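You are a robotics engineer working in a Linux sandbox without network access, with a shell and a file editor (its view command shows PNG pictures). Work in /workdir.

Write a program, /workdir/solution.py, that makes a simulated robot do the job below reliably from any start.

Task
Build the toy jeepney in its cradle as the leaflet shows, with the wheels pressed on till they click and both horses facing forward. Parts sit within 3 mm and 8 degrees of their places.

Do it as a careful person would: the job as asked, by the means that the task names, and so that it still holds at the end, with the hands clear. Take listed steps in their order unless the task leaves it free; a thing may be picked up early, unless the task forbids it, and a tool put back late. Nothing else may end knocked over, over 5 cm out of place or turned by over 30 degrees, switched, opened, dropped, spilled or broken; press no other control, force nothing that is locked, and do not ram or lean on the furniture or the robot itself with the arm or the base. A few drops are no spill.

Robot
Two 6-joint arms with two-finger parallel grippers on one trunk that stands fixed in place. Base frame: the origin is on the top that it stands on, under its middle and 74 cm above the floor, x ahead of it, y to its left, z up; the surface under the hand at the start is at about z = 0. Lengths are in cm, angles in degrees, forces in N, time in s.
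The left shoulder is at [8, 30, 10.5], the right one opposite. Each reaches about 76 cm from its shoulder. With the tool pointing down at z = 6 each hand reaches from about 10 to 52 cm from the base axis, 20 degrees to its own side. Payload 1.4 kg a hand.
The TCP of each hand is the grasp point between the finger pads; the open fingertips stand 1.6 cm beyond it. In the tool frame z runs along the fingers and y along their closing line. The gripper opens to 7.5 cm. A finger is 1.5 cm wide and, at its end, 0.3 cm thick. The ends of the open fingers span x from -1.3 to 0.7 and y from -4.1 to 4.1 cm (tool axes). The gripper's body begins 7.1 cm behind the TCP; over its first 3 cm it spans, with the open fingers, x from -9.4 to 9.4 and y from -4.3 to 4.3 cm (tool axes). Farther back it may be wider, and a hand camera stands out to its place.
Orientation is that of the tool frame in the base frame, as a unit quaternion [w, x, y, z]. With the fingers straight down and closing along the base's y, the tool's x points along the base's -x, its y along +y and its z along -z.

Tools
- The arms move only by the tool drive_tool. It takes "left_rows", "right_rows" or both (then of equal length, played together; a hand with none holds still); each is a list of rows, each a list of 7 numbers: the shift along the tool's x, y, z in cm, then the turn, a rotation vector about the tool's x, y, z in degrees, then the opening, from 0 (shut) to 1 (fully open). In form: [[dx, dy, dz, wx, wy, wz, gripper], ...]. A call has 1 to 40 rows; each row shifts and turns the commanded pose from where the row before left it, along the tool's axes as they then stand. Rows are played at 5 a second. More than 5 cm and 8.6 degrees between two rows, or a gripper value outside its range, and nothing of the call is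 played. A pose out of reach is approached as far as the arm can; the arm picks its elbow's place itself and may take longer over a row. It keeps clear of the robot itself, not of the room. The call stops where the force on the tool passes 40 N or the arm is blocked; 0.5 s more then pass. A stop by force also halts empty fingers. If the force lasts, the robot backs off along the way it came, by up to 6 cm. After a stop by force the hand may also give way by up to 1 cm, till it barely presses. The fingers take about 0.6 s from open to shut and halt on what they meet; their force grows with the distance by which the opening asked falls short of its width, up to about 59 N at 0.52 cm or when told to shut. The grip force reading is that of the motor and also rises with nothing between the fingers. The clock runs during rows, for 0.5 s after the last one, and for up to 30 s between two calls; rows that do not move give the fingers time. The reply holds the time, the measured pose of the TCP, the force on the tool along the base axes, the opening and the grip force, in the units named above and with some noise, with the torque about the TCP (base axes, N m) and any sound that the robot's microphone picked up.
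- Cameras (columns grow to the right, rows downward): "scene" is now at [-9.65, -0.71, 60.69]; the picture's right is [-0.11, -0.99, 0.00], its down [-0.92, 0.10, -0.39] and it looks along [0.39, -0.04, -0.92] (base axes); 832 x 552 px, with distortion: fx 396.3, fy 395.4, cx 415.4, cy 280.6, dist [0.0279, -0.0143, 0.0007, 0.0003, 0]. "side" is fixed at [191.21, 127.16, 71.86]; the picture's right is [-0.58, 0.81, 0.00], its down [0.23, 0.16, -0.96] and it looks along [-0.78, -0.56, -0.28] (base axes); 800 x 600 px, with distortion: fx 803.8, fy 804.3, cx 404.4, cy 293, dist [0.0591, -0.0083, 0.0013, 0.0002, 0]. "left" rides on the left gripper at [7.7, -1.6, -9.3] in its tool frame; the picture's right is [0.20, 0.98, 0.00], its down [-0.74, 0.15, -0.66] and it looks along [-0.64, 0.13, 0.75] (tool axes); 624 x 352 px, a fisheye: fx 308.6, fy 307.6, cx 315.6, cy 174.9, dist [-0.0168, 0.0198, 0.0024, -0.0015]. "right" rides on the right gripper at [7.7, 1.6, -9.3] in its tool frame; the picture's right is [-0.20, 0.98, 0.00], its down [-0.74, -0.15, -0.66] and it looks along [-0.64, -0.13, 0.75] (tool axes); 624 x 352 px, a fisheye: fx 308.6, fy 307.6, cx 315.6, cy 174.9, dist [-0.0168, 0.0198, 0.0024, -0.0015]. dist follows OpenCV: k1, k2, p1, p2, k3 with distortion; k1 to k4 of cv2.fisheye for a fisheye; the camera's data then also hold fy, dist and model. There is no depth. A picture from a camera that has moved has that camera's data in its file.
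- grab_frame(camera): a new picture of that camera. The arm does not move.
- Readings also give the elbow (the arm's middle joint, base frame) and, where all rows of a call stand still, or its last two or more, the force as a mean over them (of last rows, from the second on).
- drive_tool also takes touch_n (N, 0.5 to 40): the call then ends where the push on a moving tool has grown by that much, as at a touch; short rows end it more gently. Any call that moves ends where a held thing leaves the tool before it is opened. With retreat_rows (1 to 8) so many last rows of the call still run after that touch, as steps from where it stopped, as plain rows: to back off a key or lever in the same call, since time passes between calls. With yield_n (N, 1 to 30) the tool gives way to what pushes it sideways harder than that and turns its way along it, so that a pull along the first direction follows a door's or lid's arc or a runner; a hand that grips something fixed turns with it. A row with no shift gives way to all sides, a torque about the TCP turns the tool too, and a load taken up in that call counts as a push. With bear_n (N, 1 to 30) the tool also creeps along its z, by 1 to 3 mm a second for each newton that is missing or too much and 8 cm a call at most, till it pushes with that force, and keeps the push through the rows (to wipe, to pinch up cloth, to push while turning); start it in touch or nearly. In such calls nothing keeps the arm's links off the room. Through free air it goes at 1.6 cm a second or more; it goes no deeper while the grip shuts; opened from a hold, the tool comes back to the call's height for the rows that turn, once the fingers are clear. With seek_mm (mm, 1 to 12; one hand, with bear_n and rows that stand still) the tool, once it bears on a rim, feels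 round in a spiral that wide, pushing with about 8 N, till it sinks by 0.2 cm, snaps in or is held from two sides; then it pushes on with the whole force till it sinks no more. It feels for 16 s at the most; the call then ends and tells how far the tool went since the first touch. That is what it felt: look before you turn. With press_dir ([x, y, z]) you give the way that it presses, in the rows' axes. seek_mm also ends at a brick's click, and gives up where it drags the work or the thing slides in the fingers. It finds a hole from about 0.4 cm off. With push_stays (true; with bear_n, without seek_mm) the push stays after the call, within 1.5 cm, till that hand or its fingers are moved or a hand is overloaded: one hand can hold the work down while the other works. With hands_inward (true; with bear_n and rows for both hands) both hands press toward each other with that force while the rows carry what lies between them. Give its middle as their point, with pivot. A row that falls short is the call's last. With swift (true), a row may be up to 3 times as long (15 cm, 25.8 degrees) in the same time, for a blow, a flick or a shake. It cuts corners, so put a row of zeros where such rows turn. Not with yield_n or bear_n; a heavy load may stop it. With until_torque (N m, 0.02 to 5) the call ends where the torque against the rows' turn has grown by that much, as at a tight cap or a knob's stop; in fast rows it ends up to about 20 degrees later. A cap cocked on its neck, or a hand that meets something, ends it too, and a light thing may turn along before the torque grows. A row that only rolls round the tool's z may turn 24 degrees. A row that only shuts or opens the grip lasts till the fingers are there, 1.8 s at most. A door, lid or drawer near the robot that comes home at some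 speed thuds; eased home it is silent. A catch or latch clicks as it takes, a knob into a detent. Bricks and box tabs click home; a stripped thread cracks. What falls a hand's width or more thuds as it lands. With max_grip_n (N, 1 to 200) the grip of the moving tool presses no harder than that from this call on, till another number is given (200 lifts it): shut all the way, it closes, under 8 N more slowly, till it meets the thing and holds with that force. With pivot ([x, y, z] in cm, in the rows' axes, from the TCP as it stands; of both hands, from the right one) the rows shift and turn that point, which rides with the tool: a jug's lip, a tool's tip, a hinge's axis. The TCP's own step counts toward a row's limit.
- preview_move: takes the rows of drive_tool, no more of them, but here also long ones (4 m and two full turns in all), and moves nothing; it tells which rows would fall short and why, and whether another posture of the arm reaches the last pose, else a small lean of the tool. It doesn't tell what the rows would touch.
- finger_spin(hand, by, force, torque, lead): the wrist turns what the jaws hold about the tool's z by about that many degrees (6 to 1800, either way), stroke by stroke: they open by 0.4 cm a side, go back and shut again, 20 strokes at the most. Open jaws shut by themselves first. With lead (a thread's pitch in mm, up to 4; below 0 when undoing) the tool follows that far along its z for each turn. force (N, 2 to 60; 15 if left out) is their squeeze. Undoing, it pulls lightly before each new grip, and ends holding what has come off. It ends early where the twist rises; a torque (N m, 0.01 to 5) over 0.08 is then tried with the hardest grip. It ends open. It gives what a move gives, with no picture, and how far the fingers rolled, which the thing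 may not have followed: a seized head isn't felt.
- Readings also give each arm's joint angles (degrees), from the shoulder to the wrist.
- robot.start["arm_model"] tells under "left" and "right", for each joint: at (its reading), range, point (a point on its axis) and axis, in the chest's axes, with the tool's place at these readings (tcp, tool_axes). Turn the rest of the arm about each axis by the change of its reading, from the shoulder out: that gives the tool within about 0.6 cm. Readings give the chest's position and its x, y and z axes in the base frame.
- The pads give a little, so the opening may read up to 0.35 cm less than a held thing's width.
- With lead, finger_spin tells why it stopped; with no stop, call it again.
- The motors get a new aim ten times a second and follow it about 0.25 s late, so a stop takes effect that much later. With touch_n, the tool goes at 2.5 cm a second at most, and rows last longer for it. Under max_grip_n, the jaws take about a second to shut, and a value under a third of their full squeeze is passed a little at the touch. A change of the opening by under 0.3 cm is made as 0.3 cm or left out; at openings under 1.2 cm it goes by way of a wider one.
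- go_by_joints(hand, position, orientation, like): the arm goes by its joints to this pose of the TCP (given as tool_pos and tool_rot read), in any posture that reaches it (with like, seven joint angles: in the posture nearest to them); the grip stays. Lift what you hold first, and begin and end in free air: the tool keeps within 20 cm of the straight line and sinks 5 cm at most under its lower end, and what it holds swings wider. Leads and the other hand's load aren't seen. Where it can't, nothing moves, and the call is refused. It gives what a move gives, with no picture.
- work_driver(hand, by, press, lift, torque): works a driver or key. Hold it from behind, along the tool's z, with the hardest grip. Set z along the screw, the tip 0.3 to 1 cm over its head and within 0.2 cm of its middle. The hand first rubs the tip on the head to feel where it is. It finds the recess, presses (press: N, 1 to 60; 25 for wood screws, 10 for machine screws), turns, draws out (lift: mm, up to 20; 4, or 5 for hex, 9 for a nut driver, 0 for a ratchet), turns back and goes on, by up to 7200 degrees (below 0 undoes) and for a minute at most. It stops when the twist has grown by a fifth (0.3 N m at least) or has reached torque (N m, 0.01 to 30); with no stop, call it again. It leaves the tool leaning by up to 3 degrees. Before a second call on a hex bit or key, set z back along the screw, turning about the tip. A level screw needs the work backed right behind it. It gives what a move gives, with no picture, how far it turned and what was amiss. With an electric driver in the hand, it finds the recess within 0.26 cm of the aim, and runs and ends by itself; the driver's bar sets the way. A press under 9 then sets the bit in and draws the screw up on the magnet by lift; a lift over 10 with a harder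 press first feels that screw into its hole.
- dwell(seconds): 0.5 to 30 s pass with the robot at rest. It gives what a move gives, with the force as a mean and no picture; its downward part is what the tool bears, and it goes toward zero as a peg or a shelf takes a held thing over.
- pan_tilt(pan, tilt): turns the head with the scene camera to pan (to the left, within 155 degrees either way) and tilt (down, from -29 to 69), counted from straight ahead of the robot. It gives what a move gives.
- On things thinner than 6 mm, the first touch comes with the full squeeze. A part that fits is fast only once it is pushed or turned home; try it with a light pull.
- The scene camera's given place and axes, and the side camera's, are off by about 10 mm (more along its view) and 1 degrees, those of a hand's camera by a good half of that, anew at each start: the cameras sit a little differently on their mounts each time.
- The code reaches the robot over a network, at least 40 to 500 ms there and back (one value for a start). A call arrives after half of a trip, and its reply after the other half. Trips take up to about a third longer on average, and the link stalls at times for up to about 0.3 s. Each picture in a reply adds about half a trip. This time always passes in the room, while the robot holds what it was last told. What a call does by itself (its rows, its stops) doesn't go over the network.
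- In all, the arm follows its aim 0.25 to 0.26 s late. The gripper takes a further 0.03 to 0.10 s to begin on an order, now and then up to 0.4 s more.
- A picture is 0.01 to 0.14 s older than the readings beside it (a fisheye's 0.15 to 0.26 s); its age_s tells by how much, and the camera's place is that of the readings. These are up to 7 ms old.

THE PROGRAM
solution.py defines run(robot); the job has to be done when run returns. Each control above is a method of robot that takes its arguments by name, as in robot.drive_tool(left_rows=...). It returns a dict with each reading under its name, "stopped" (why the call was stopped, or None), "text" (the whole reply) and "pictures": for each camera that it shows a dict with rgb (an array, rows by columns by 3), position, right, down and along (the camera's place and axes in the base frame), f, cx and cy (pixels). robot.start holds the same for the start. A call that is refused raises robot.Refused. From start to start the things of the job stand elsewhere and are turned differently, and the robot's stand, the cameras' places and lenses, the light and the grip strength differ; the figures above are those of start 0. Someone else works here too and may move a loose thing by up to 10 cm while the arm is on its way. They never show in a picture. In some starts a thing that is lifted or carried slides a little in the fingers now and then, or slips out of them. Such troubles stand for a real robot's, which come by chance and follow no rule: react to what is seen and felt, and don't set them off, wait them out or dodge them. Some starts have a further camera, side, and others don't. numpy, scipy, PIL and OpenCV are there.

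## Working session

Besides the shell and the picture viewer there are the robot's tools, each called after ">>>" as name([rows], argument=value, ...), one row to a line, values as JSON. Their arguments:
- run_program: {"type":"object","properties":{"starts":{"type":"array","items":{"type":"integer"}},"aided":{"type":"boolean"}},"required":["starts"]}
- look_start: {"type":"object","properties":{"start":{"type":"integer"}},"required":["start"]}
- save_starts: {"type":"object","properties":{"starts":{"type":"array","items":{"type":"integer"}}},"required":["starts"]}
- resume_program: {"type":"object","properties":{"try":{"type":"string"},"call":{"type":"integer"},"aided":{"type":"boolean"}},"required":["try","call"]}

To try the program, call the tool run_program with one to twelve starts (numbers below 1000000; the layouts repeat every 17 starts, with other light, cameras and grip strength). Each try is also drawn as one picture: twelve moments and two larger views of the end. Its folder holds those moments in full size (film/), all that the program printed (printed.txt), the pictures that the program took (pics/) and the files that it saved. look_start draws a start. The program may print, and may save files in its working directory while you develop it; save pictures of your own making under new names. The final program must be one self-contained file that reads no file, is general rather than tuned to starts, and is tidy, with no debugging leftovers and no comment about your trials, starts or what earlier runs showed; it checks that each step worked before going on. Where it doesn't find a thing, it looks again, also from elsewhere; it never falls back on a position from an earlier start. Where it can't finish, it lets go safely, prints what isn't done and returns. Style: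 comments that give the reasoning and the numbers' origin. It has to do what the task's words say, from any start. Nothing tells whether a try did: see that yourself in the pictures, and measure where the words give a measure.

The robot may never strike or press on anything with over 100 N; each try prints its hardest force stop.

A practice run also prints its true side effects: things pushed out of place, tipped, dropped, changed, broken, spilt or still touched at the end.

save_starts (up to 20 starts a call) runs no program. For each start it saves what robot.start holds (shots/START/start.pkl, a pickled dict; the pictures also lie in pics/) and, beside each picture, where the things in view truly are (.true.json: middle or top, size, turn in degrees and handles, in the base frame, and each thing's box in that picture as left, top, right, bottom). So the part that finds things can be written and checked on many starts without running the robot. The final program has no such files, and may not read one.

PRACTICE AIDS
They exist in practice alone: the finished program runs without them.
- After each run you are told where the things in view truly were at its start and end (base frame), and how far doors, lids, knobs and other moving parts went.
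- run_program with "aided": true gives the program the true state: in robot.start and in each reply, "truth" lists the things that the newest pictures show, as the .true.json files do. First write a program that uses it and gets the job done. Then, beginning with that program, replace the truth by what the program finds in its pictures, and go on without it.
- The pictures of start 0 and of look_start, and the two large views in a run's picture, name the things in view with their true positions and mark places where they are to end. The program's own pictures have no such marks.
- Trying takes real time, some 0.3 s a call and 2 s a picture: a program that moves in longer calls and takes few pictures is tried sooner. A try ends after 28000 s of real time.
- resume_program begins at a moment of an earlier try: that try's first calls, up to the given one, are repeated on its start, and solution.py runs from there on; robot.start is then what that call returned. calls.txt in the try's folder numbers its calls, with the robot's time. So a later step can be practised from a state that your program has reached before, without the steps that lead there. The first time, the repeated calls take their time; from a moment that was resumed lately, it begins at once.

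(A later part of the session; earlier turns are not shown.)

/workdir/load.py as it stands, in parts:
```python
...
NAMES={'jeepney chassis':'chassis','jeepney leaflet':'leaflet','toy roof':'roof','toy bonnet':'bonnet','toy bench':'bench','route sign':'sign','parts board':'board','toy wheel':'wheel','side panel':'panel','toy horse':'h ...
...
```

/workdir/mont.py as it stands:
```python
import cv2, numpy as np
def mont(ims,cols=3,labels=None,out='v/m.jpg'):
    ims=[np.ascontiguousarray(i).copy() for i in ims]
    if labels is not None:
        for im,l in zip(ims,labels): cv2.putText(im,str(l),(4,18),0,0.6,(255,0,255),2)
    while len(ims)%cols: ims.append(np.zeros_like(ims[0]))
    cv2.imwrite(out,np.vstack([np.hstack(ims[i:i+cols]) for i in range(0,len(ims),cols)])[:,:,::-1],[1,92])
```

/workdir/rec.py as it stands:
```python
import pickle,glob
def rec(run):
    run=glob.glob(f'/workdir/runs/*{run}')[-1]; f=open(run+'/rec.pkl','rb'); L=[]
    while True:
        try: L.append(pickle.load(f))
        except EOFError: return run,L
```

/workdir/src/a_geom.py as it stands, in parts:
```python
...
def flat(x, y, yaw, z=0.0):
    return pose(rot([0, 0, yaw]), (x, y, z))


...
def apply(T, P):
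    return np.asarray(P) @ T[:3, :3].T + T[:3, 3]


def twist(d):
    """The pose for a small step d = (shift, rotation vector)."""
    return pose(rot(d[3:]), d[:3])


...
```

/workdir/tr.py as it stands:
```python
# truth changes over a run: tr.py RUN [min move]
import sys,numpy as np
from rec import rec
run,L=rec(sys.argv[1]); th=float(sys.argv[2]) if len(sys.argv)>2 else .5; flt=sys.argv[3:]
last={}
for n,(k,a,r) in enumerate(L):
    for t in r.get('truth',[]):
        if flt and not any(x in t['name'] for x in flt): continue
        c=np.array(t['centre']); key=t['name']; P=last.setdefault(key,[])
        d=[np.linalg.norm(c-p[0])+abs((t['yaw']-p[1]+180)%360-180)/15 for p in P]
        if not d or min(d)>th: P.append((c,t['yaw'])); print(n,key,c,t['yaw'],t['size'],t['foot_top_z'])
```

```bash
cd /workdir; export OMP_NUM_THREADS=1 OPENBLAS_NUM_THREADS=1; for s in 19 20 22 26 30 33; do echo == $s; grep -E ' drag |SETBACK|MOVE' runs/012_start$s/log.txt | cut -c1-150 | head -18; done
```

```text
== 19
  21   41.2   4.2m MOVE bench left cost 2.0 grip -0.40 0.00 2.46 | 0.0 160.0 0.0 skew 0 0 0 to chassis
  44   76.5   8.7m    drag 77.62 22.69 2.86 -5.73 -4.02 0.00 5.02 1.59 2.86 0.08 2.37 -1.21
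  57  105.5  11.8m    drag 77.41 22.53 2.86 -5.74 -4.00 0.00 5.02 1.59 2.86 0.08 2.37 -1.21
  68  133.3  14.1m    drag 77.52 22.24 2.73 -5.76 -3.98 0.00 5.11 1.38 2.73 0.08 2.38 -1.21
  79  162.4  16.4m    drag 77.33 21.91 2.73 -4.95 -3.39 0.00 5.13 1.31 2.73 0.10 2.38 -1.22
  92  193.6  18.5m    drag 77.20 21.53 2.73 -4.97 -3.36 0.00 5.14 1.26 2.73 0.11 2.38 -1.22
 104  219.9  20.3m    drag 77.06 21.21 2.73 -4.99 -3.34 0.00 5.15 1.23 2.73 0.12 2.38 -1.23
 115  246.4  22.0m    drag 76.64 20.88 2.48 -4.18 -2.74 0.00 5.28 1.38 2.48 0.14 2.39 -1.24
 128  273.1  23.8m    drag 76.71 20.60 2.47 -4.19 -2.73 0.00 5.38 1.11 2.48 0.16 2.39 -1.24
 141  299.3  25.5m    drag 76.51 20.07 2.47 -3.37 -2.16 0.00 5.40 0.99 2.48 0.19 2.39 -1.25
 152  324.7  27.0m    drag 77.18 18.90 2.27 -2.54 -1.59 0.00 5.57 -0.12 2.28 0.21 2.31 -1.34
 163  345.9  28.2m MOVE bonnet left cost 17.8 grip 2.75 0.00 2.80 | 163.1 0.0 -76.1 skew -16 0 10 to table
 172  367.6  29.2m    SETBACK something is in the way of the bonnet
 172  367.6  29.2m MOVE bonnet left cost 22.0 grip 2.75 0.00 2.80 | 163.1 0.0 -76.1 skew -16 0 10 to table
 182  383.3  29.8m    SETBACK something is in the way of the bonnet
 182  383.3  29.9m MOVE bonnet left cost 21.1 grip 0.75 0.00 2.70 | 163.1 0.0 -76.1 skew -16 0 10 to table
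 192  399.8  30.5m    SETBACK something is in the way of the bonnet
 197  415.5  31.2m MOVE bonnet left cost 19.3 grip 0.75 0.00 2.70 | 163.1 0.0 -76.1 skew -8 0 0 to table
== 20
  21   44.8   4.1m    drag 78.11 32.46 2.82 -9.59 2.82 0.00 4.12 -1.17 2.82 -0.58 -2.47 1.43
  32   73.8   7.2m MOVE bench left cost 9.6 grip 2.86 -0.00 2.28 | -169.1 0.0 61.6 skew -16 0 0 to chassis
  61  151.3  14.9m    drag 74.82 49.74 2.31 -7.30 -6.84 0.00 4.38 -1.69 2.41 2.17 -0.59 -0.93
  72  180.4  17.1m MOVE bench left cost 5.2 grip 0.75 -0.00 2.15 | -163.1 0.0 76.1 skew 0 0 0 to chassis
 112  248.0  23.3m MOVE bonnet left cost 0.1 grip -0.25 0.00 3.07 | 0.0 170.0 0.0 skew 0 0 0 to chassis
 141  297.3  27.5m MOVE horse left cost 7.2 grip -1.44 0.00 3.33 | 0.0 150.0 0.0 skew 16 0 0 to bonnet
 177  365.3  31.3m MOVE horse left cost 1.0 grip -0.30 0.00 2.82 | 0.0 170.0 0.0 skew 0 0 0 to bonnet
== 22
  29   65.2   7.0m    drag 75.56 55.76 4.79 -2.06 -4.55 0.00 0.35 1.39 4.79 -0.67 -2.24 1.57
  42  100.2  11.0m    drag 75.31 48.31 4.11 -3.58 1.78 0.00 -3.74 3.15 4.11 2.01 -0.65 -0.38
  55  122.9  12.9m    drag 74.37 49.56 4.45 -9.03 4.30 0.00 -3.68 2.67 4.45 1.27 2.37 -1.55
  70  160.5  15.8m    drag 65.26 62.05 4.19 -9.04 -4.28 0.00 2.77 -2.83 4.18 1.59 1.96 -1.23
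  83  197.7  18.1m MOVE bonnet left cost 5.0 grip -0.10 0.00 3.10 | 0.0 180.0 0.0 skew 16 0 0 to chassis
  93  216.1  19.3m    SETBACK the fingers did not close on the bonnet
  93  216.1  19.3m MOVE bonnet left cost 7.6 grip 2.06 0.00 3.20 | -0.0 -170.0 -0.0 skew 8 0 0 to chassis
 102  230.5  20.4m    SETBACK the bonnet sits in the fingers otherwise than planned
 102  230.5  20.5m MOVE bonnet left cost 5.1 grip 2.06 0.10 3.58 | -0.3 -169.6 8.6 skew 0 0 0 to table
 109  249.2  21.8m MOVE bonnet left cost 1.7 grip -2.40 0.00 3.11 | 0.0 160.0 0.0 skew 0 0 0 to chassis
 130  281.0  24.5m MOVE windscreen left cost 0.7 grip 0.00 -0.40 5.81 | -116.4 116.4 20.5 skew 0 0 0 to chassis
 149  310.8  26.9m MOVE panel left cost 0.5 grip -0.25 0.00 5.87 | 0.0 170.0 0.0 skew 0 0 0 to chassis
 173  355.1  29.4m MOVE panel left cost 0.5 grip -0.40 0.00 5.81 | 0.0 160.0 0.0 skew 0 0 0 to chassis
 197  397.6  31.4m MOVE roof left cost 1.1 grip 0.90 0.00 2.96 | 0.0 160.0 0.0 skew 0 0 0 to chassis
 218  434.6  33.2m MOVE sign left cost 1.4 grip 0.00 0.40 2.51 | 116.4 116.4 -20.5 skew 0 0 0 to roof
== 26
  24   54.4   5.7m    drag 76.07 36.96 3.90 -4.66 1.82 0.00 -1.90 -3.17 3.90 1.37 1.62 0.42
  37   92.7   9.4m    drag 73.70 46.94 3.43 -4.61 -6.53 0.00 -1.81 4.97 3.44 0.95 2.06 0.68
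  52  135.4  13.0m MOVE bonnet left cost 3.4 grip -2.66 0.00 2.93 | 0.0 140.0 0.0 skew 0 0 0 to chassis
  83  194.6  18.5m MOVE bench left cost 1.5 grip -0.25 0.00 2.52 | 0.0 170.0 0.0 skew 0 0 0 to chassis
 110  242.0  22.5m MOVE bench left cost 4.3 grip 4.74 -0.00 2.38 | -173.9 0.0 46.6 skew 0 0 0 to chassis
 131  279.6  25.7m MOVE horse left cost 0.2 grip -0.30 0.00 2.82 | 0.0 170.0 0.0 skew 0 0 0 to bonnet
 150  317.4  28.5m MOVE horse left cost 2.4 grip -0.71 0.00 2.58 | 0.0 140.0 0.0 skew 0 0 0 to bonnet
== 30
  18   16.6   2.4m    drag 76.96 47.86 3.02 -4.89 1.04 0.00 -5.21 0.62 3.03 2.06 -0.45 -0.26
  29   52.8   6.2m    drag 76.14 48.43 2.78 -7.98 -0.56 0.00 -5.39 0.47 2.78 0.87 2.43 -1.46
  42   83.3   9.7m    drag 70.50 50.22 2.84 -3.24 -2.34 0.00 -3.90 -0.99 2.84 2.33 0.41 0.17
  55  127.1  13.3m MOVE bench left cost 12.8 grip -2.95 0.00 2.15 | 0.0 130.0 0.0 skew 16 0 -10 to chassis
  59  150.8  14.9m    SETBACK the bench is not where it was
  66  168.1  16.5m MOVE bench left cost 13.6 grip 1.45 -0.00 2.15 | 0.0 130.0 -0.0 skew 16 0 -10 to chassis
  77  199.6  18.5m    SETBACK the bench sits in the fingers otherwise than planned
  77  199.6  18.8m MOVE bench left cost 8.7 grip 1.47 -0.01 1.89 | -0.4 129.4 -0.8 skew 0 0 0 to table
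  83  228.7  21.2m MOVE bench left cost 1.2 grip -0.25 0.00 2.52 | 0.0 170.0 0.0 skew 0 0 0 to chassis
 104  257.7  23.7m MOVE bench left cost 4.6 grip 2.86 -0.00 2.28 | -169.1 0.0 61.6 skew 0 0 0 to chassis
 115  271.7  24.7m    SETBACK the bench sits in the fingers otherwise than planned
 115  271.7  24.9m MOVE bench left cost 7.5 grip 2.92 -0.00 1.98 | -169.1 0.0 61.7 skew 0 0 0 to table
 122  296.9  26.8m MOVE bench left cost 1.5 grip 0.25 0.00 2.52 | 179.3 0.0 -15.7 skew 0 0 0 to chassis
 140  322.9  28.6m MOVE panel left cost 0.5 grip -0.40 0.00 5.81 | 0.0 160.0 0.0 skew 0 0 0 to chassis
 159  352.0  30.1m MOVE panel left cost 2.9 grip -0.40 0.00 5.81 | 0.0 160.0 0.0 skew -8 0 0 to chassis
 183  389.4  32.1m MOVE roof left cost 1.1 grip 0.76 0.00 2.88 | 0.0 150.0 0.0 skew 0 0 0 to chassis
 205  423.0  34.5m    SETBACK the sign cannot be reached
 205  423.0  35.1m    SETBACK the sign cannot be reached
== 33
  27   59.2   6.4m MOVE bench left cost 6.8 grip -0.25 0.00 2.52 | 0.0 170.0 0.0 skew 16 0 0 to chassis
  46   92.2  11.4m    drag 76.65 29.26 2.48 -7.16 6.98 0.00 -3.48 -1.43 2.48 1.12 1.84 0.59
  60  122.7  14.2m MOVE bench left cost 18.0 grip -4.95 0.00 2.15 | 0.0 130.0 0.0 skew -8 0 35 to chassis
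 131  230.2  24.0m    SETBACK the bench does not go into its place
 131  230.2  24.0m MOVE bench left cost 6.3 grip -4.59 0.00 2.34 | 0.0 129.5 0.0 skew 0 0 0 to chassis
 194  306.7  30.3m    SETBACK the bench does not go into its place
 194  306.7  30.5m MOVE bench left cost 8.3 grip -4.59 0.00 2.34 | 0.0 129.5 0.0 skew 0 0 0 to table
 204  342.2  32.0m MOVE bench left cost 1.8 grip -2.45 0.00 2.52 | 0.0 170.0 0.0 skew 0 0 0 to chassis
 228  383.3  33.8m MOVE bonnet left cost 3.1 grip -0.75 0.00 2.70 | 0.0 130.0 0.0 skew 0 0 0 to chassis
 264  437.3  37.1m MOVE horse left cost 4.3 grip -1.56 0.00 3.23 | 0.0 140.0 0.0 skew 0 0 0 to bonnet
 268  445.6  37.5m    SETBACK the left board is not where it was
 273  457.8  38.3m MOVE horse left cost 8.4 grip -1.56 0.00 3.23 | 0.0 140.0 0.0 skew 0 0 0 to bonnet
 282  478.1  39.1m    SETBACK out of reach
 282  478.1  39.3m MOVE horse left cost 9.1 grip -1.65 0.00 3.58 | 0.0 139.5 0.0 skew 0 0 0 to bonnet
```

```bash
cd /workdir; export OMP_NUM_THREADS=1 OPENBLAS_NUM_THREADS=1; python -c "import mujoco" ; python -c "import pybullet"; cat > t32.py <<'E'
# drags of a run: part's true pose before and after
from load import *
from rec import rec
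for name in sys.argv[1:]:
    run,L=rec(name); print(name)
    for l in open(run+'/log.txt'):
        w=l.split()
        if len(w)>3 and w[3]=='drag':
            n=int(w[0]); v=np.array(w[4:16],float); at,pull,touch=v[:3],v[3:6],twist(v[6:])
            def part(rng):
                for k in rng:
                    c=[t for t in L[k][2].get('truth',[]) if NAMES.get(t['name']) in('bench','bonnet') and np.linalg.norm(np.array(t['centre'][:2])-at[:2]-pull[:2]/2)<11]
                    if c: return min(c,key=lambda t:np.linalg.norm(np.array(t['centre'][:2])-at[:2]))
            end=next((k for k in range(n+1,len(L)) if L[k][0]=='drive_tool' and len(L[k][1].get('left_rows',[]))>12 and L[k][1]['left_rows'][0][6]==0 and L[k-1][0]=='drive_tool' and k>n+3),None)
            if end is None: continue
            a,b=part(range(end,0,-1)),part(range(end+1,len(L)))
            if not b: continue
            R=flat(0,0,a['yaw']*DEG)[:3,:3]
            print(' ',n,end,a['name'][4:],'tip',apply(touch,(0,0,1.6)),'z',touch[:3,2],'y',touch[:3,1],'pull',(pull@R)[:2],'-> moved',((np.array(b['centre'])-a['centre'])@R),'turn',b['yaw']-a['yaw'])
E
python t32.py 012_start19 012_start20 012_start22 012_start26 012_start30 012_start33
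```

```text
012_start19
  44 54 bench tip [5.64 0.35 2.06] z [ 0.38 -0.78 -0.5 ] y [ 0.26  0.61 -0.75] pull [ 6.66 -2.16] -> moved [0. 0. 0.] turn 0.0
  57 65 bench tip [5.64 0.35 2.06] z [ 0.38 -0.78 -0.5 ] y [ 0.26  0.61 -0.75] pull [ 6.61 -2.29] -> moved [0. 0. 0.] turn 0.0
  68 76 bench tip [5.72 0.14 1.92] z [ 0.38 -0.78 -0.5 ] y [ 0.26  0.61 -0.75] pull [ 6.61 -2.32] -> moved [0. 0. 0.] turn 0.0
  79 89 bench tip [5.72 0.05 1.93] z [ 0.37 -0.78 -0.5 ] y [ 0.27  0.6  -0.75] pull [ 5.65 -2.01] -> moved [0. 0. 0.] turn 0.0
  92 101 bench tip [5.72 0.   1.93] z [ 0.36 -0.79 -0.5 ] y [ 0.27  0.6  -0.75] pull [ 5.64 -2.05] -> moved [0. 0. 0.] turn 0.0
  104 112 bench tip [ 5.72 -0.04  1.93] z [ 0.35 -0.79 -0.5 ] y [ 0.28  0.6  -0.75] pull [ 5.6  -2.17] -> moved [0. 0. 0.] turn 0.0
  115 125 bench tip [5.82 0.1  1.68] z [ 0.34 -0.8  -0.5 ] y [ 0.29  0.59 -0.75] pull [ 4.61 -1.93] -> moved [0. 0. 0.] turn 0.0
  128 138 bench tip [ 5.91 -0.17  1.68] z [ 0.33 -0.8  -0.5 ] y [ 0.3   0.59 -0.75] pull [ 4.57 -2.03] -> moved [0. 0. 0.] turn 0.0
  141 149 bench tip [ 5.9  -0.3   1.68] z [ 0.31 -0.81 -0.5 ] y [ 0.31  0.58 -0.75] pull [ 3.65 -1.65] -> moved [0. 0. 0.] turn 0.0
  152 160 bench tip [ 6.07 -1.48  1.61] z [ 0.31 -0.85 -0.42] y [ 0.35  0.51 -0.78] pull [ 2.74 -1.22] -> moved [0. 0. 0.] turn 0.0
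012_start20
  21 29 bench tip [ 3.5  -2.41  2.02] z [-0.39 -0.78 -0.5 ] y [ 0.22  0.45 -0.87] pull [-7.47 -6.64] -> moved [0. 0. 0.] turn 0.0
  61 69 bench tip [ 3.17 -2.36  1.61] z [-0.76 -0.42 -0.5 ] y [-0.13 -0.66  0.74] pull [6.41 7.68] -> moved [0. 0. 0.] turn 0.0
012_start22
  29 37 bonnet tip [-0.47  0.13  4.24] z [-0.51 -0.79 -0.34] y [ 0.19  0.28 -0.94] pull [-1.01  4.89] -> moved [0. 0. 0.] turn 0.0
  42 52 bonnet tip [-4.56  2.03  3.32] z [-0.51 -0.7  -0.5 ] y [-0.29 -0.4   0.87] pull [3.79 1.27] -> moved [0. 0. 0.] turn 0.0
  55 65 bench tip [-4.29  1.43  3.65] z [-0.38 -0.78 -0.5 ] y [ 0.64  0.17 -0.75] pull [4.3  9.03] -> moved [0. 0. 0.] turn 0.0
  70 78 bonnet tip [ 2.36 -4.08  3.27] z [-0.25 -0.78 -0.57] y [ 0.91  0.   -0.41] pull [3.2  9.48] -> moved [0. 0. 0.] turn 0.0
012_start26
  24 32 bonnet tip [-0.6  -3.65  3.1 ] z [ 0.81 -0.3  -0.5 ] y [0.58 0.32 0.75] pull [-4.66  1.82] -> moved [0. 0. 0.] turn 0.0
  37 47 bonnet tip [-0.52  5.21  2.52] z [ 0.81  0.15 -0.57] y [0.4  0.58 0.71] pull [-4.95 -6.28] -> moved [0. 0. 0.] turn 0.0
012_start30
  18 26 bench tip [-5.79 -0.64  2.23] z [-0.36 -0.79 -0.5 ] y [-0.21 -0.46  0.86] pull [-3.21 -3.83] -> moved [0. 0. 0.] turn 0.0
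  29 39 bench tip [-5.62 -0.89  1.97] z [-0.14 -0.85 -0.5 ] y [ 0.56  0.35 -0.75] pull [ 0.56 -7.98] -> moved [0. 0. 0.] turn 0.0
  42 50 bench tip [-3.51 -2.05  1.71] z [ 0.24 -0.66 -0.71] y [ 0.24 -0.67  0.7 ] pull [ 2.51 -3.11] -> moved [0. 0. 0.] turn 0.0
012_start33
  46 55 bench tip [-2.1  -1.5   1.68] z [ 0.86 -0.04 -0.5 ] y [0.46 0.48 0.75] pull [-8.16  5.77] -> moved [0. 0. 0.] turn 0.0Traceback (most recent call last):
  File "<string>", line 1, in <module>
    import pybullet
ModuleNotFoundError: No module named 'pybullet'
```

```bash
cd /workdir; python -c "import mujoco; print(mujoco.__version__)"; echo rc $?; python tr.py 012_start20 0.6 bench | head -20 | cut -c1-100;  python tr.py 012_start30 0.6 bench | head -14 | cut -c1-100;  python tr.py 012_start22 0.6 bonnet | head -12 | cut -c1-100; python tr.py 012_start26 0.6 bonnet | head -5 | cut -c1-100
```

```text
3.10.0
rc 0
0 toy bench [79.4 28.9  1.1] -64.0 [10.0, 1.6, 2.2] [0.0, 2.2]
0 toy bench [79.2 47.6  1.1] 165.0 [10.0, 1.6, 2.2] [0.0, 2.2]
29 toy bench [70.9 30.9  1.1] -58.0 [10.0, 1.6, 2.2] [0.0, 2.2]
42 toy bench [71.4 31.2  1.4] -47.0 [10.0, 1.6, 2.2] [0.1, 2.7]
44 toy bench [71.2 31.2  2.8] -47.0 [10.0, 1.6, 2.2] [1.5, 4.1]
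46 toy bench [49.3 11.9  8.6] -45.0 [10.0, 1.6, 2.2] [7.3, 9.8]
48 toy bench [49.4 11.8  7.4] -44.0 [10.0, 1.6, 2.2] [6.1, 8.8]
53 toy bench [49.3 11.4  6.8] -45.0 [10.0, 1.6, 2.2] [5.5, 8.1]
55 toy bench [49.4 11.4  6.1] -45.0 [10.0, 1.6, 2.2] [5.0, 7.2]
69 toy bench [72.9 41.4  1.1] 173.0 [10.0, 1.6, 2.2] [0.0, 2.2]
82 toy bench [72.8 41.2  2.5] 173.0 [10.0, 1.6, 2.2] [1.4, 3.6]
84 toy bench [52.3 14.5  8. ] 135.0 [10.0, 1.6, 2.2] [6.9, 9.1]
86 toy bench [52.4 14.   7.4] 134.0 [10.0, 1.6, 2.2] [6.3, 8.5]
91 toy bench [52.4 13.9  6.7] 134.0 [10.0, 1.6, 2.2] [5.6, 7.8]
109 toy bench [52.2 14.2  6.1] 134.0 [10.0, 1.6, 2.2] [4.9, 7.3]
0 toy bench [65.9 28.3  1.1] -46.0 [10.0, 1.6, 2.2] [0.0, 2.2]
0 toy bench [73.9 51.6  1.1] -48.0 [10.0, 1.6, 2.2] [0.0, 2.2]
26 toy bench [74.  53.   1.1] -62.0 [10.0, 1.6, 2.2] [0.0, 2.2]
39 toy bench [69.6 53.4  1.1] -90.0 [10.0, 1.6, 2.2] [0.0, 2.2]
50 toy bench [66.7 51.8  1.1] -93.0 [10.0, 1.6, 2.2] [0.0, 2.2]
75 toy bench [66.6 51.8  1.3] -99.0 [10.0, 1.6, 2.2] [0.0, 2.7]
76 toy bench [66.6 51.7  2.9] -99.0 [10.0, 1.6, 2.2] [1.5, 4.2]
78 toy bench [12.3 -5.1  3.6] 24.0 [10.0, 1.6, 2.2] [2.4, 4.8]
80 toy bench [12.2 -5.4  1.3] 24.0 [10.0, 1.6, 2.2] [0.2, 2.4]
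92 toy bench [12.3 -5.6  2.4] 23.0 [10.0, 1.6, 2.2] [1.3, 3.5]
94 toy bench [46.  15.2  8.4] 135.0 [10.0, 1.6, 2.2] [7.3, 9.6]
96 toy bench [45.7 15.2  7. ] 135.0 [10.0, 1.6, 2.2] [5.9, 8.1]
101 toy bench [45.9 15.   6.2] 135.0 [10.0, 1.6, 2.2] [5.1, 7.3]
114 toy bench [66.2 28.3  2.8] -46.0 [10.0, 1.6, 2.2] [1.7, 3.9]
0 toy bonnet [76.9 56.3  2. ] 143.0 [7.2, 11.2, 4.0] [0.0, 4.0]
37 toy bonnet [74.7 52.7  2. ] 144.0 [7.2, 11.2, 4.0] [0.0, 4.0]
52 toy bonnet [74.1 53.8  2. ] 135.0 [7.2, 11.2, 4.0] [0.0, 4.0]
65 toy bonnet [65.6 57.9  2. ] 133.0 [7.2, 11.2, 4.0] [0.0, 4.0]
78 toy bonnet [57.4 53.7  2. ] 134.0 [7.2, 11.2, 4.0] [0.0, 4.0]
101 toy bonnet [57.4 53.6  3.5] 135.0 [7.2, 11.2, 4.0] [1.3, 5.8]
103 toy bonnet [28.2 43.5  4.7] 47.0 [7.2, 11.2, 4.0] [2.7, 6.8]
105 toy bonnet [27.5 43.   2.5] 47.0 [7.2, 11.2, 4.0] [0.5, 4.5]
108 toy bonnet [27.7 43.2  2. ] 48.0 [7.2, 11.2, 4.0] [0.0, 4.0]
118 toy bonnet [27.5 43.2  3.3] 47.0 [7.2, 11.2, 4.0] [1.3, 5.3]
120 toy bonnet [37.  26.5  9.4] -44.0 [7.2, 11.2, 4.0] [7.4, 11.5]
122 toy bonnet [37.  26.4  8. ] -45.0 [7.2, 11.2, 4.0] [5.9, 10.0]
0 toy bonnet [76.1 41.   2. ] 29.0 [7.2, 11.2, 4.0] [0.0, 4.0]
32 toy bonnet [75.6 42.3  2. ] 0.0 [7.2, 11.2, 4.0] [0.0, 4.0]
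47 toy bonnet [71.4 36.3  2. ] 3.0 [7.2, 11.2, 4.0] [0.0, 4.0]
62 toy bonnet [71.1 36.2  2.9] 3.0 [7.2, 11.2, 4.0] [0.9, 5.0]
64 toy bonnet [36.9 26.7  9.3] -44.0 [7.2, 11.2, 4.0] [7.3, 11.4]
```

```bash
cd /workdir; export OMP_NUM_THREADS=1 OPENBLAS_NUM_THREADS=1; awk '$1>=57 && $1<=69' runs/012_start25/log.txt | cut -c1-200; python tr.py 012_start25 0.15 board horse | awk '$1<90' | cut -c1-100; python tr.py 012_start20 0.15 board horse | awk '$1<160'| cut -c1-100;  awk '$1>=141 && $1<=152' runs/012_start20/log.txt | grep -v look| cut -c1-200; cat t25.py; python t25.py
```

```text
  57   96.5  12.8m   look hand 0.76/0.1/863, chassis 0.53/1.6/285, bonnet 0.75/0.9/988, right board 0.85/0.9/416, windscreen 0.62/2.6/345 || true -8.7 -0.1 6.8 yaw 0 err -0.21 0.07 0.03
  57   96.5  12.8m   LEFT bonnet -0.07 0.00 0.04 | 0.1 -0.1 0.0
  57   96.5  12.8m    corners 0.03 0.05 0.03 0.05 0.09 0.09 0.09 0.09 0.07 0.00
  57   96.5  13.0m MOVE horse left cost 8.4 grip -1.56 0.00 3.23 | 0.0 140.0 0.0 skew 16 0 0 to bonnet
  58  112.0  13.9m l rows 16  lag -0.24 -0.06 0.18 | -0.4 -0.2 -0.8 F -10 3 -2 w 1.8  
  59  112.0  14.0m   look hand 0.76/0.5/851, left board 0.71/2.1/405, horse 0.56/1.3/54, bench 0.81/2.8/268 || true 13.2 22.3 2.6 yaw 91 err -0.20 0.41 -0.03
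  60  114.3  14.2m l rows 2  lag -0.01 0.21 0.18 | -0.4 0.3 -0.2 F -9 3 -2 w 1.8  
  61  115.8  14.3m l rows 4  lag 0.22 -0.15 0.21 | -0.1 0.4 0.3 F -8 2 -2 w 1.8  
  62  115.8  14.3m   look hand 0.74/0.4/844, left board 0.72/1.6/453, horse 0.47/1.1/61, bench 0.76/0.9/333 || true 13.2 22.3 2.6 yaw 91 err -0.21 0.41 -0.03
  63  117.5  14.4m l rows 2  lag 0.25 -0.10 0.13 | 0.1 0.8 0.3 F -9 3 -1 w 1.8  
  64  119.2  14.5m l rows 5  lag 0.11 0.01 0.18 | 0.1 0.5 0.2 F -8 2 -1 w 1.8  
  65  120.4  14.7m l rows 2  lag 0.13 -0.02 0.11 | -0.2 1.0 0.2 F 8 -3 4 w 0.51  
  65  120.4  14.7m   gripped 0.51 of 0.58 off 0.12 -0.03 0.03 | 0.2 -0.2 0.2
  66  121.4  14.8m l rows 2  lag -0.02 0.05 0.04 | -0.2 0.2 0.1 F 7 -2 4 w 0.51  
  67  122.8  15.0m l rows 4  lag 0.08 0.12 0.08 | 0.0 0.1 0.1 F -7 1 -1 w 0.51  
  68  122.8  15.1m   look hand 0.70/0.6/625, horse 0.42/0.4/42, left board! 0.55/7.1/426, bench! 0.29/0.8/567 || true 13.6 22.5 4.3 yaw 81 err -0.21 0.31 -0.02
  69  127.8  15.5m l rows 14  lag -0.08 0.34 0.21 | 0.5 -0.3 0.2 F 2 -1 1 w 0.51  
0 toy horse [68.3 19.9  2.6] 46.0 [3.0, 0.8, 3.6] [0.8, 4.4]
0 toy horse [30.4 -9.   2.6] -146.0 [3.0, 0.8, 3.6] [0.8, 4.4]
0 parts board [58.1 23.1  0.8] -134.0 [13.0, 25.0, 1.5] [0.0, 1.5]
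2 parts board [29.   1.5  0.8] -146.0 [13.0, 25.0, 1.5] [0.0, 1.5]
65 toy horse [68.6 19.7  2.7] 36.0 [3.0, 0.8, 3.6] [0.8, 4.5]
65 parts board [59.4 24.4  0.8] -144.0 [13.0, 25.0, 1.5] [0.0, 1.5]
67 toy horse [68.7 19.7  4.3] 36.0 [3.0, 0.8, 3.6] [2.4, 6.2]
69 toy horse [36.4 22.  12.8] -44.0 [3.0, 0.8, 3.6] [11.0, 14.6]
71 toy horse [36.8 22.3 11.1] -45.0 [3.0, 0.8, 3.6] [9.2, 12.9]
73 toy horse [36.8 22.2 10.8] -45.0 [3.0, 0.8, 3.6] [9.0, 12.6]
75 toy horse [36.9 22.2 11. ] -45.0 [3.0, 0.8, 3.6] [9.1, 12.8]
76 toy horse [36.7 22.1 10.3] -45.0 [3.0, 0.8, 3.6] [8.4, 12.1]
77 toy horse [36.7 22.1 10. ] -46.0 [3.0, 0.8, 3.6] [8.2, 11.8]
79 toy horse [36.8 22.  10. ] -45.0 [3.0, 0.8, 3.6] [8.2, 11.8]
0 toy horse [66.6 22.9  2.6] 35.0 [3.0, 0.8, 3.6] [0.8, 4.4]
0 toy horse [33.2 -8.3  2.6] -135.0 [3.0, 0.8, 3.6] [0.8, 4.4]
0 parts board [57.3 27.9  0.8] -145.0 [13.0, 25.0, 1.5] [0.0, 1.5]
2 parts board [29.8  1.7  0.8] -135.0 [13.0, 25.0, 1.5] [0.0, 1.5]
147 toy horse [66.7 22.5  2.7] 29.0 [3.0, 0.8, 3.6] [0.8, 4.6]
147 parts board [58.3 28.3  0.8] -152.0 [13.0, 25.0, 1.5] [0.0, 1.5]
148 toy horse [66.8 22.6  4.2] 29.0 [3.0, 0.8, 3.6] [2.3, 6.1]
150 toy horse [40.3 25.5 12.5] -45.0 [3.0, 0.8, 3.6] [10.6, 14.4]
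152 toy horse [40.2 25.7 10.9] -45.0 [3.0, 0.8, 3.6] [8.9, 12.8]
154 toy horse [40.4 25.7 10.9] -45.0 [3.0, 0.8, 3.6] [9.0, 12.9]
156 toy horse [40.3 25.6 10.9] -44.0 [3.0, 0.8, 3.6] [9.0, 12.9]
157 toy horse [40.4 25.7 10.5] -44.0 [3.0, 0.8, 3.6] [8.5, 12.4]
159 toy horse [40.5 25.7 10.6] -45.0 [3.0, 0.8, 3.6] [8.6, 12.6]
 141  297.3  27.4m   LEFT bonnet -0.06 -0.00 0.03 | -0.0 -0.3 -0.1
 141  297.3  27.4m    corners 0.01 0.05 0.01 0.05 0.11 0.11 0.11 0.11 0.07 0.01
 141  297.3  27.5m MOVE horse left cost 7.2 grip -1.44 0.00 3.33 | 0.0 150.0 0.0 skew 16 0 0 to bonnet
 142  309.6  27.9m l rows 15  lag -0.06 0.04 0.16 | -0.0 -0.5 -0.3 F -9 0 -1 w 1.79  
 144  312.3  28.1m l rows 4  lag -0.13 0.03 0.23 | -0.1 -0.1 -0.5 F -8 1 -2 w 1.79  
 146  315.3  28.3m l rows 5  lag 0.19 0.22 0.16 | -0.0 0.5 -0.0 F 5 -1 1 w 1.79  
 147  316.8  28.4m l rows 2  lag 0.07 0.17 0.15 | -0.0 0.2 0.1 F 7 0 4 w 0.52  
 147  316.8  28.4m   gripped 0.52 of 0.58 off -0.23 -0.11 0.09 | -0.1 -0.3 -0.5
 148  318.5  28.6m l rows 4  lag 0.18 0.14 0.12 | -0.0 0.3 0.2 F -10 1 -2 w 0.52  
 150  324.0  29.0m l rows 13  lag 0.10 0.16 -0.17 | 0.2 -0.1 0.5 F 3 -0 2 w 0.52  
 152  327.3  29.2m l rows 4  lag -0.09 0.14 -0.10 | 0.0 -0.6 0.4 F 4 0 2 w 0.52  
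# take costs of stock parts in all layouts
from load import *
for s in range(17):
    W=true_world(s)
    for H in W.hands.values(): H.parking=np.r_[(-1 if H.name=='right' else 1)*1.8,FOLDED,0]
    H=W.hands['left']; o=[]
    for t in W.things:
        r=np.linalg.norm(t.pose[:2,3]-H.links.foot[:2])
        if t.kind in('horse','windscreen') and r>52:
            P=Planner(W,t,[x for x in W.things if x.kind in('wheel','panel','bench','windscreen','roof','sign','bonnet') and x is not t and (t.kind=='horse' or x.kind in('wheel','bench'))]); m=P.best(P.take,None)
            d=t.pose[:3,3]-H.links.foot; rel=(yaw_of(t.pose)-np.arctan2(d[1],d[0]))/DEG
            o.append(f'{t.kind[:5]} r{r:.0f} rel {(rel+180)%360-180:.0f} {m.hand.name[0]} c{m.cost:.1f} w{m.width} skew {np.round(rotvec(m.skew[:3,:3])/DEG)} tilt {np.degrees(np.arccos(-(t.pose@m.grip@m.skew)[2,2])):.0f}')
    print(s,' | '.join(o),flush=True)
0 horse r57 rel -54 r c0.4 w0.58 skew [0. 0. 0.] tilt 20
1 
2 horse r59 rel 48 l c1.6 w0.58 skew [0. 0. 0.] tilt 40 | winds r54 rel -36 l c1.0 w0.66 skew [0. 0. 0.] tilt 40
3 horse r61 rel 42 l c6.3 w0.58 skew [  0.   0. -20.] tilt 30 | winds r55 rel -43 l c1.0 w0.66 skew [0. 0. 0.] tilt 40
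4 horse r59 rel 39 l c1.3 w0.58 skew [0. 0. 0.] tilt 40 | winds r54 rel -46 l c0.7 w0.66 skew [0. 0. 0.] tilt 30
5 horse r55 rel 43 l c0.8 w0.58 skew [0. 0. 0.] tilt 30
6 
7 
8 horse r63 rel 55 l c6.5 w0.58 skew [  0.   0. -10.] tilt 60 | winds r59 rel -29 l c1.8 w6.06 skew [0. 0. 0.] tilt 40
9 horse r58 rel 41 l c1.1 w0.58 skew [0. 0. 0.] tilt 40 | winds r52 rel -44 l c0.5 w0.66 skew [0. 0. 0.] tilt 30
10 
11 horse r57 rel 49 l c1.1 w0.58 skew [0. 0. 0.] tilt 40 | winds r52 rel -35 l c0.7 w0.66 skew [0. 0. 0.] tilt 30
12 
13 horse r55 rel 30 l c0.7 w0.58 skew [0. 0. 0.] tilt 30
14 horse r53 rel 68 l c0.9 w0.58 skew [0. 0. 0.] tilt 30 | horse r56 rel -66 r c0.1 w0.58 skew [0. 0. 0.] tilt 10
15 horse r56 rel 47 l c1.1 w0.58 skew [0. 0. 0.] tilt 40
16 horse r60 rel 46 l c3.9 w0.58 skew [8. 0. 0.] tilt 41 | winds r55 rel -38 l c1.0 w0.66 skew [0. 0. 0.] tilt 40
```

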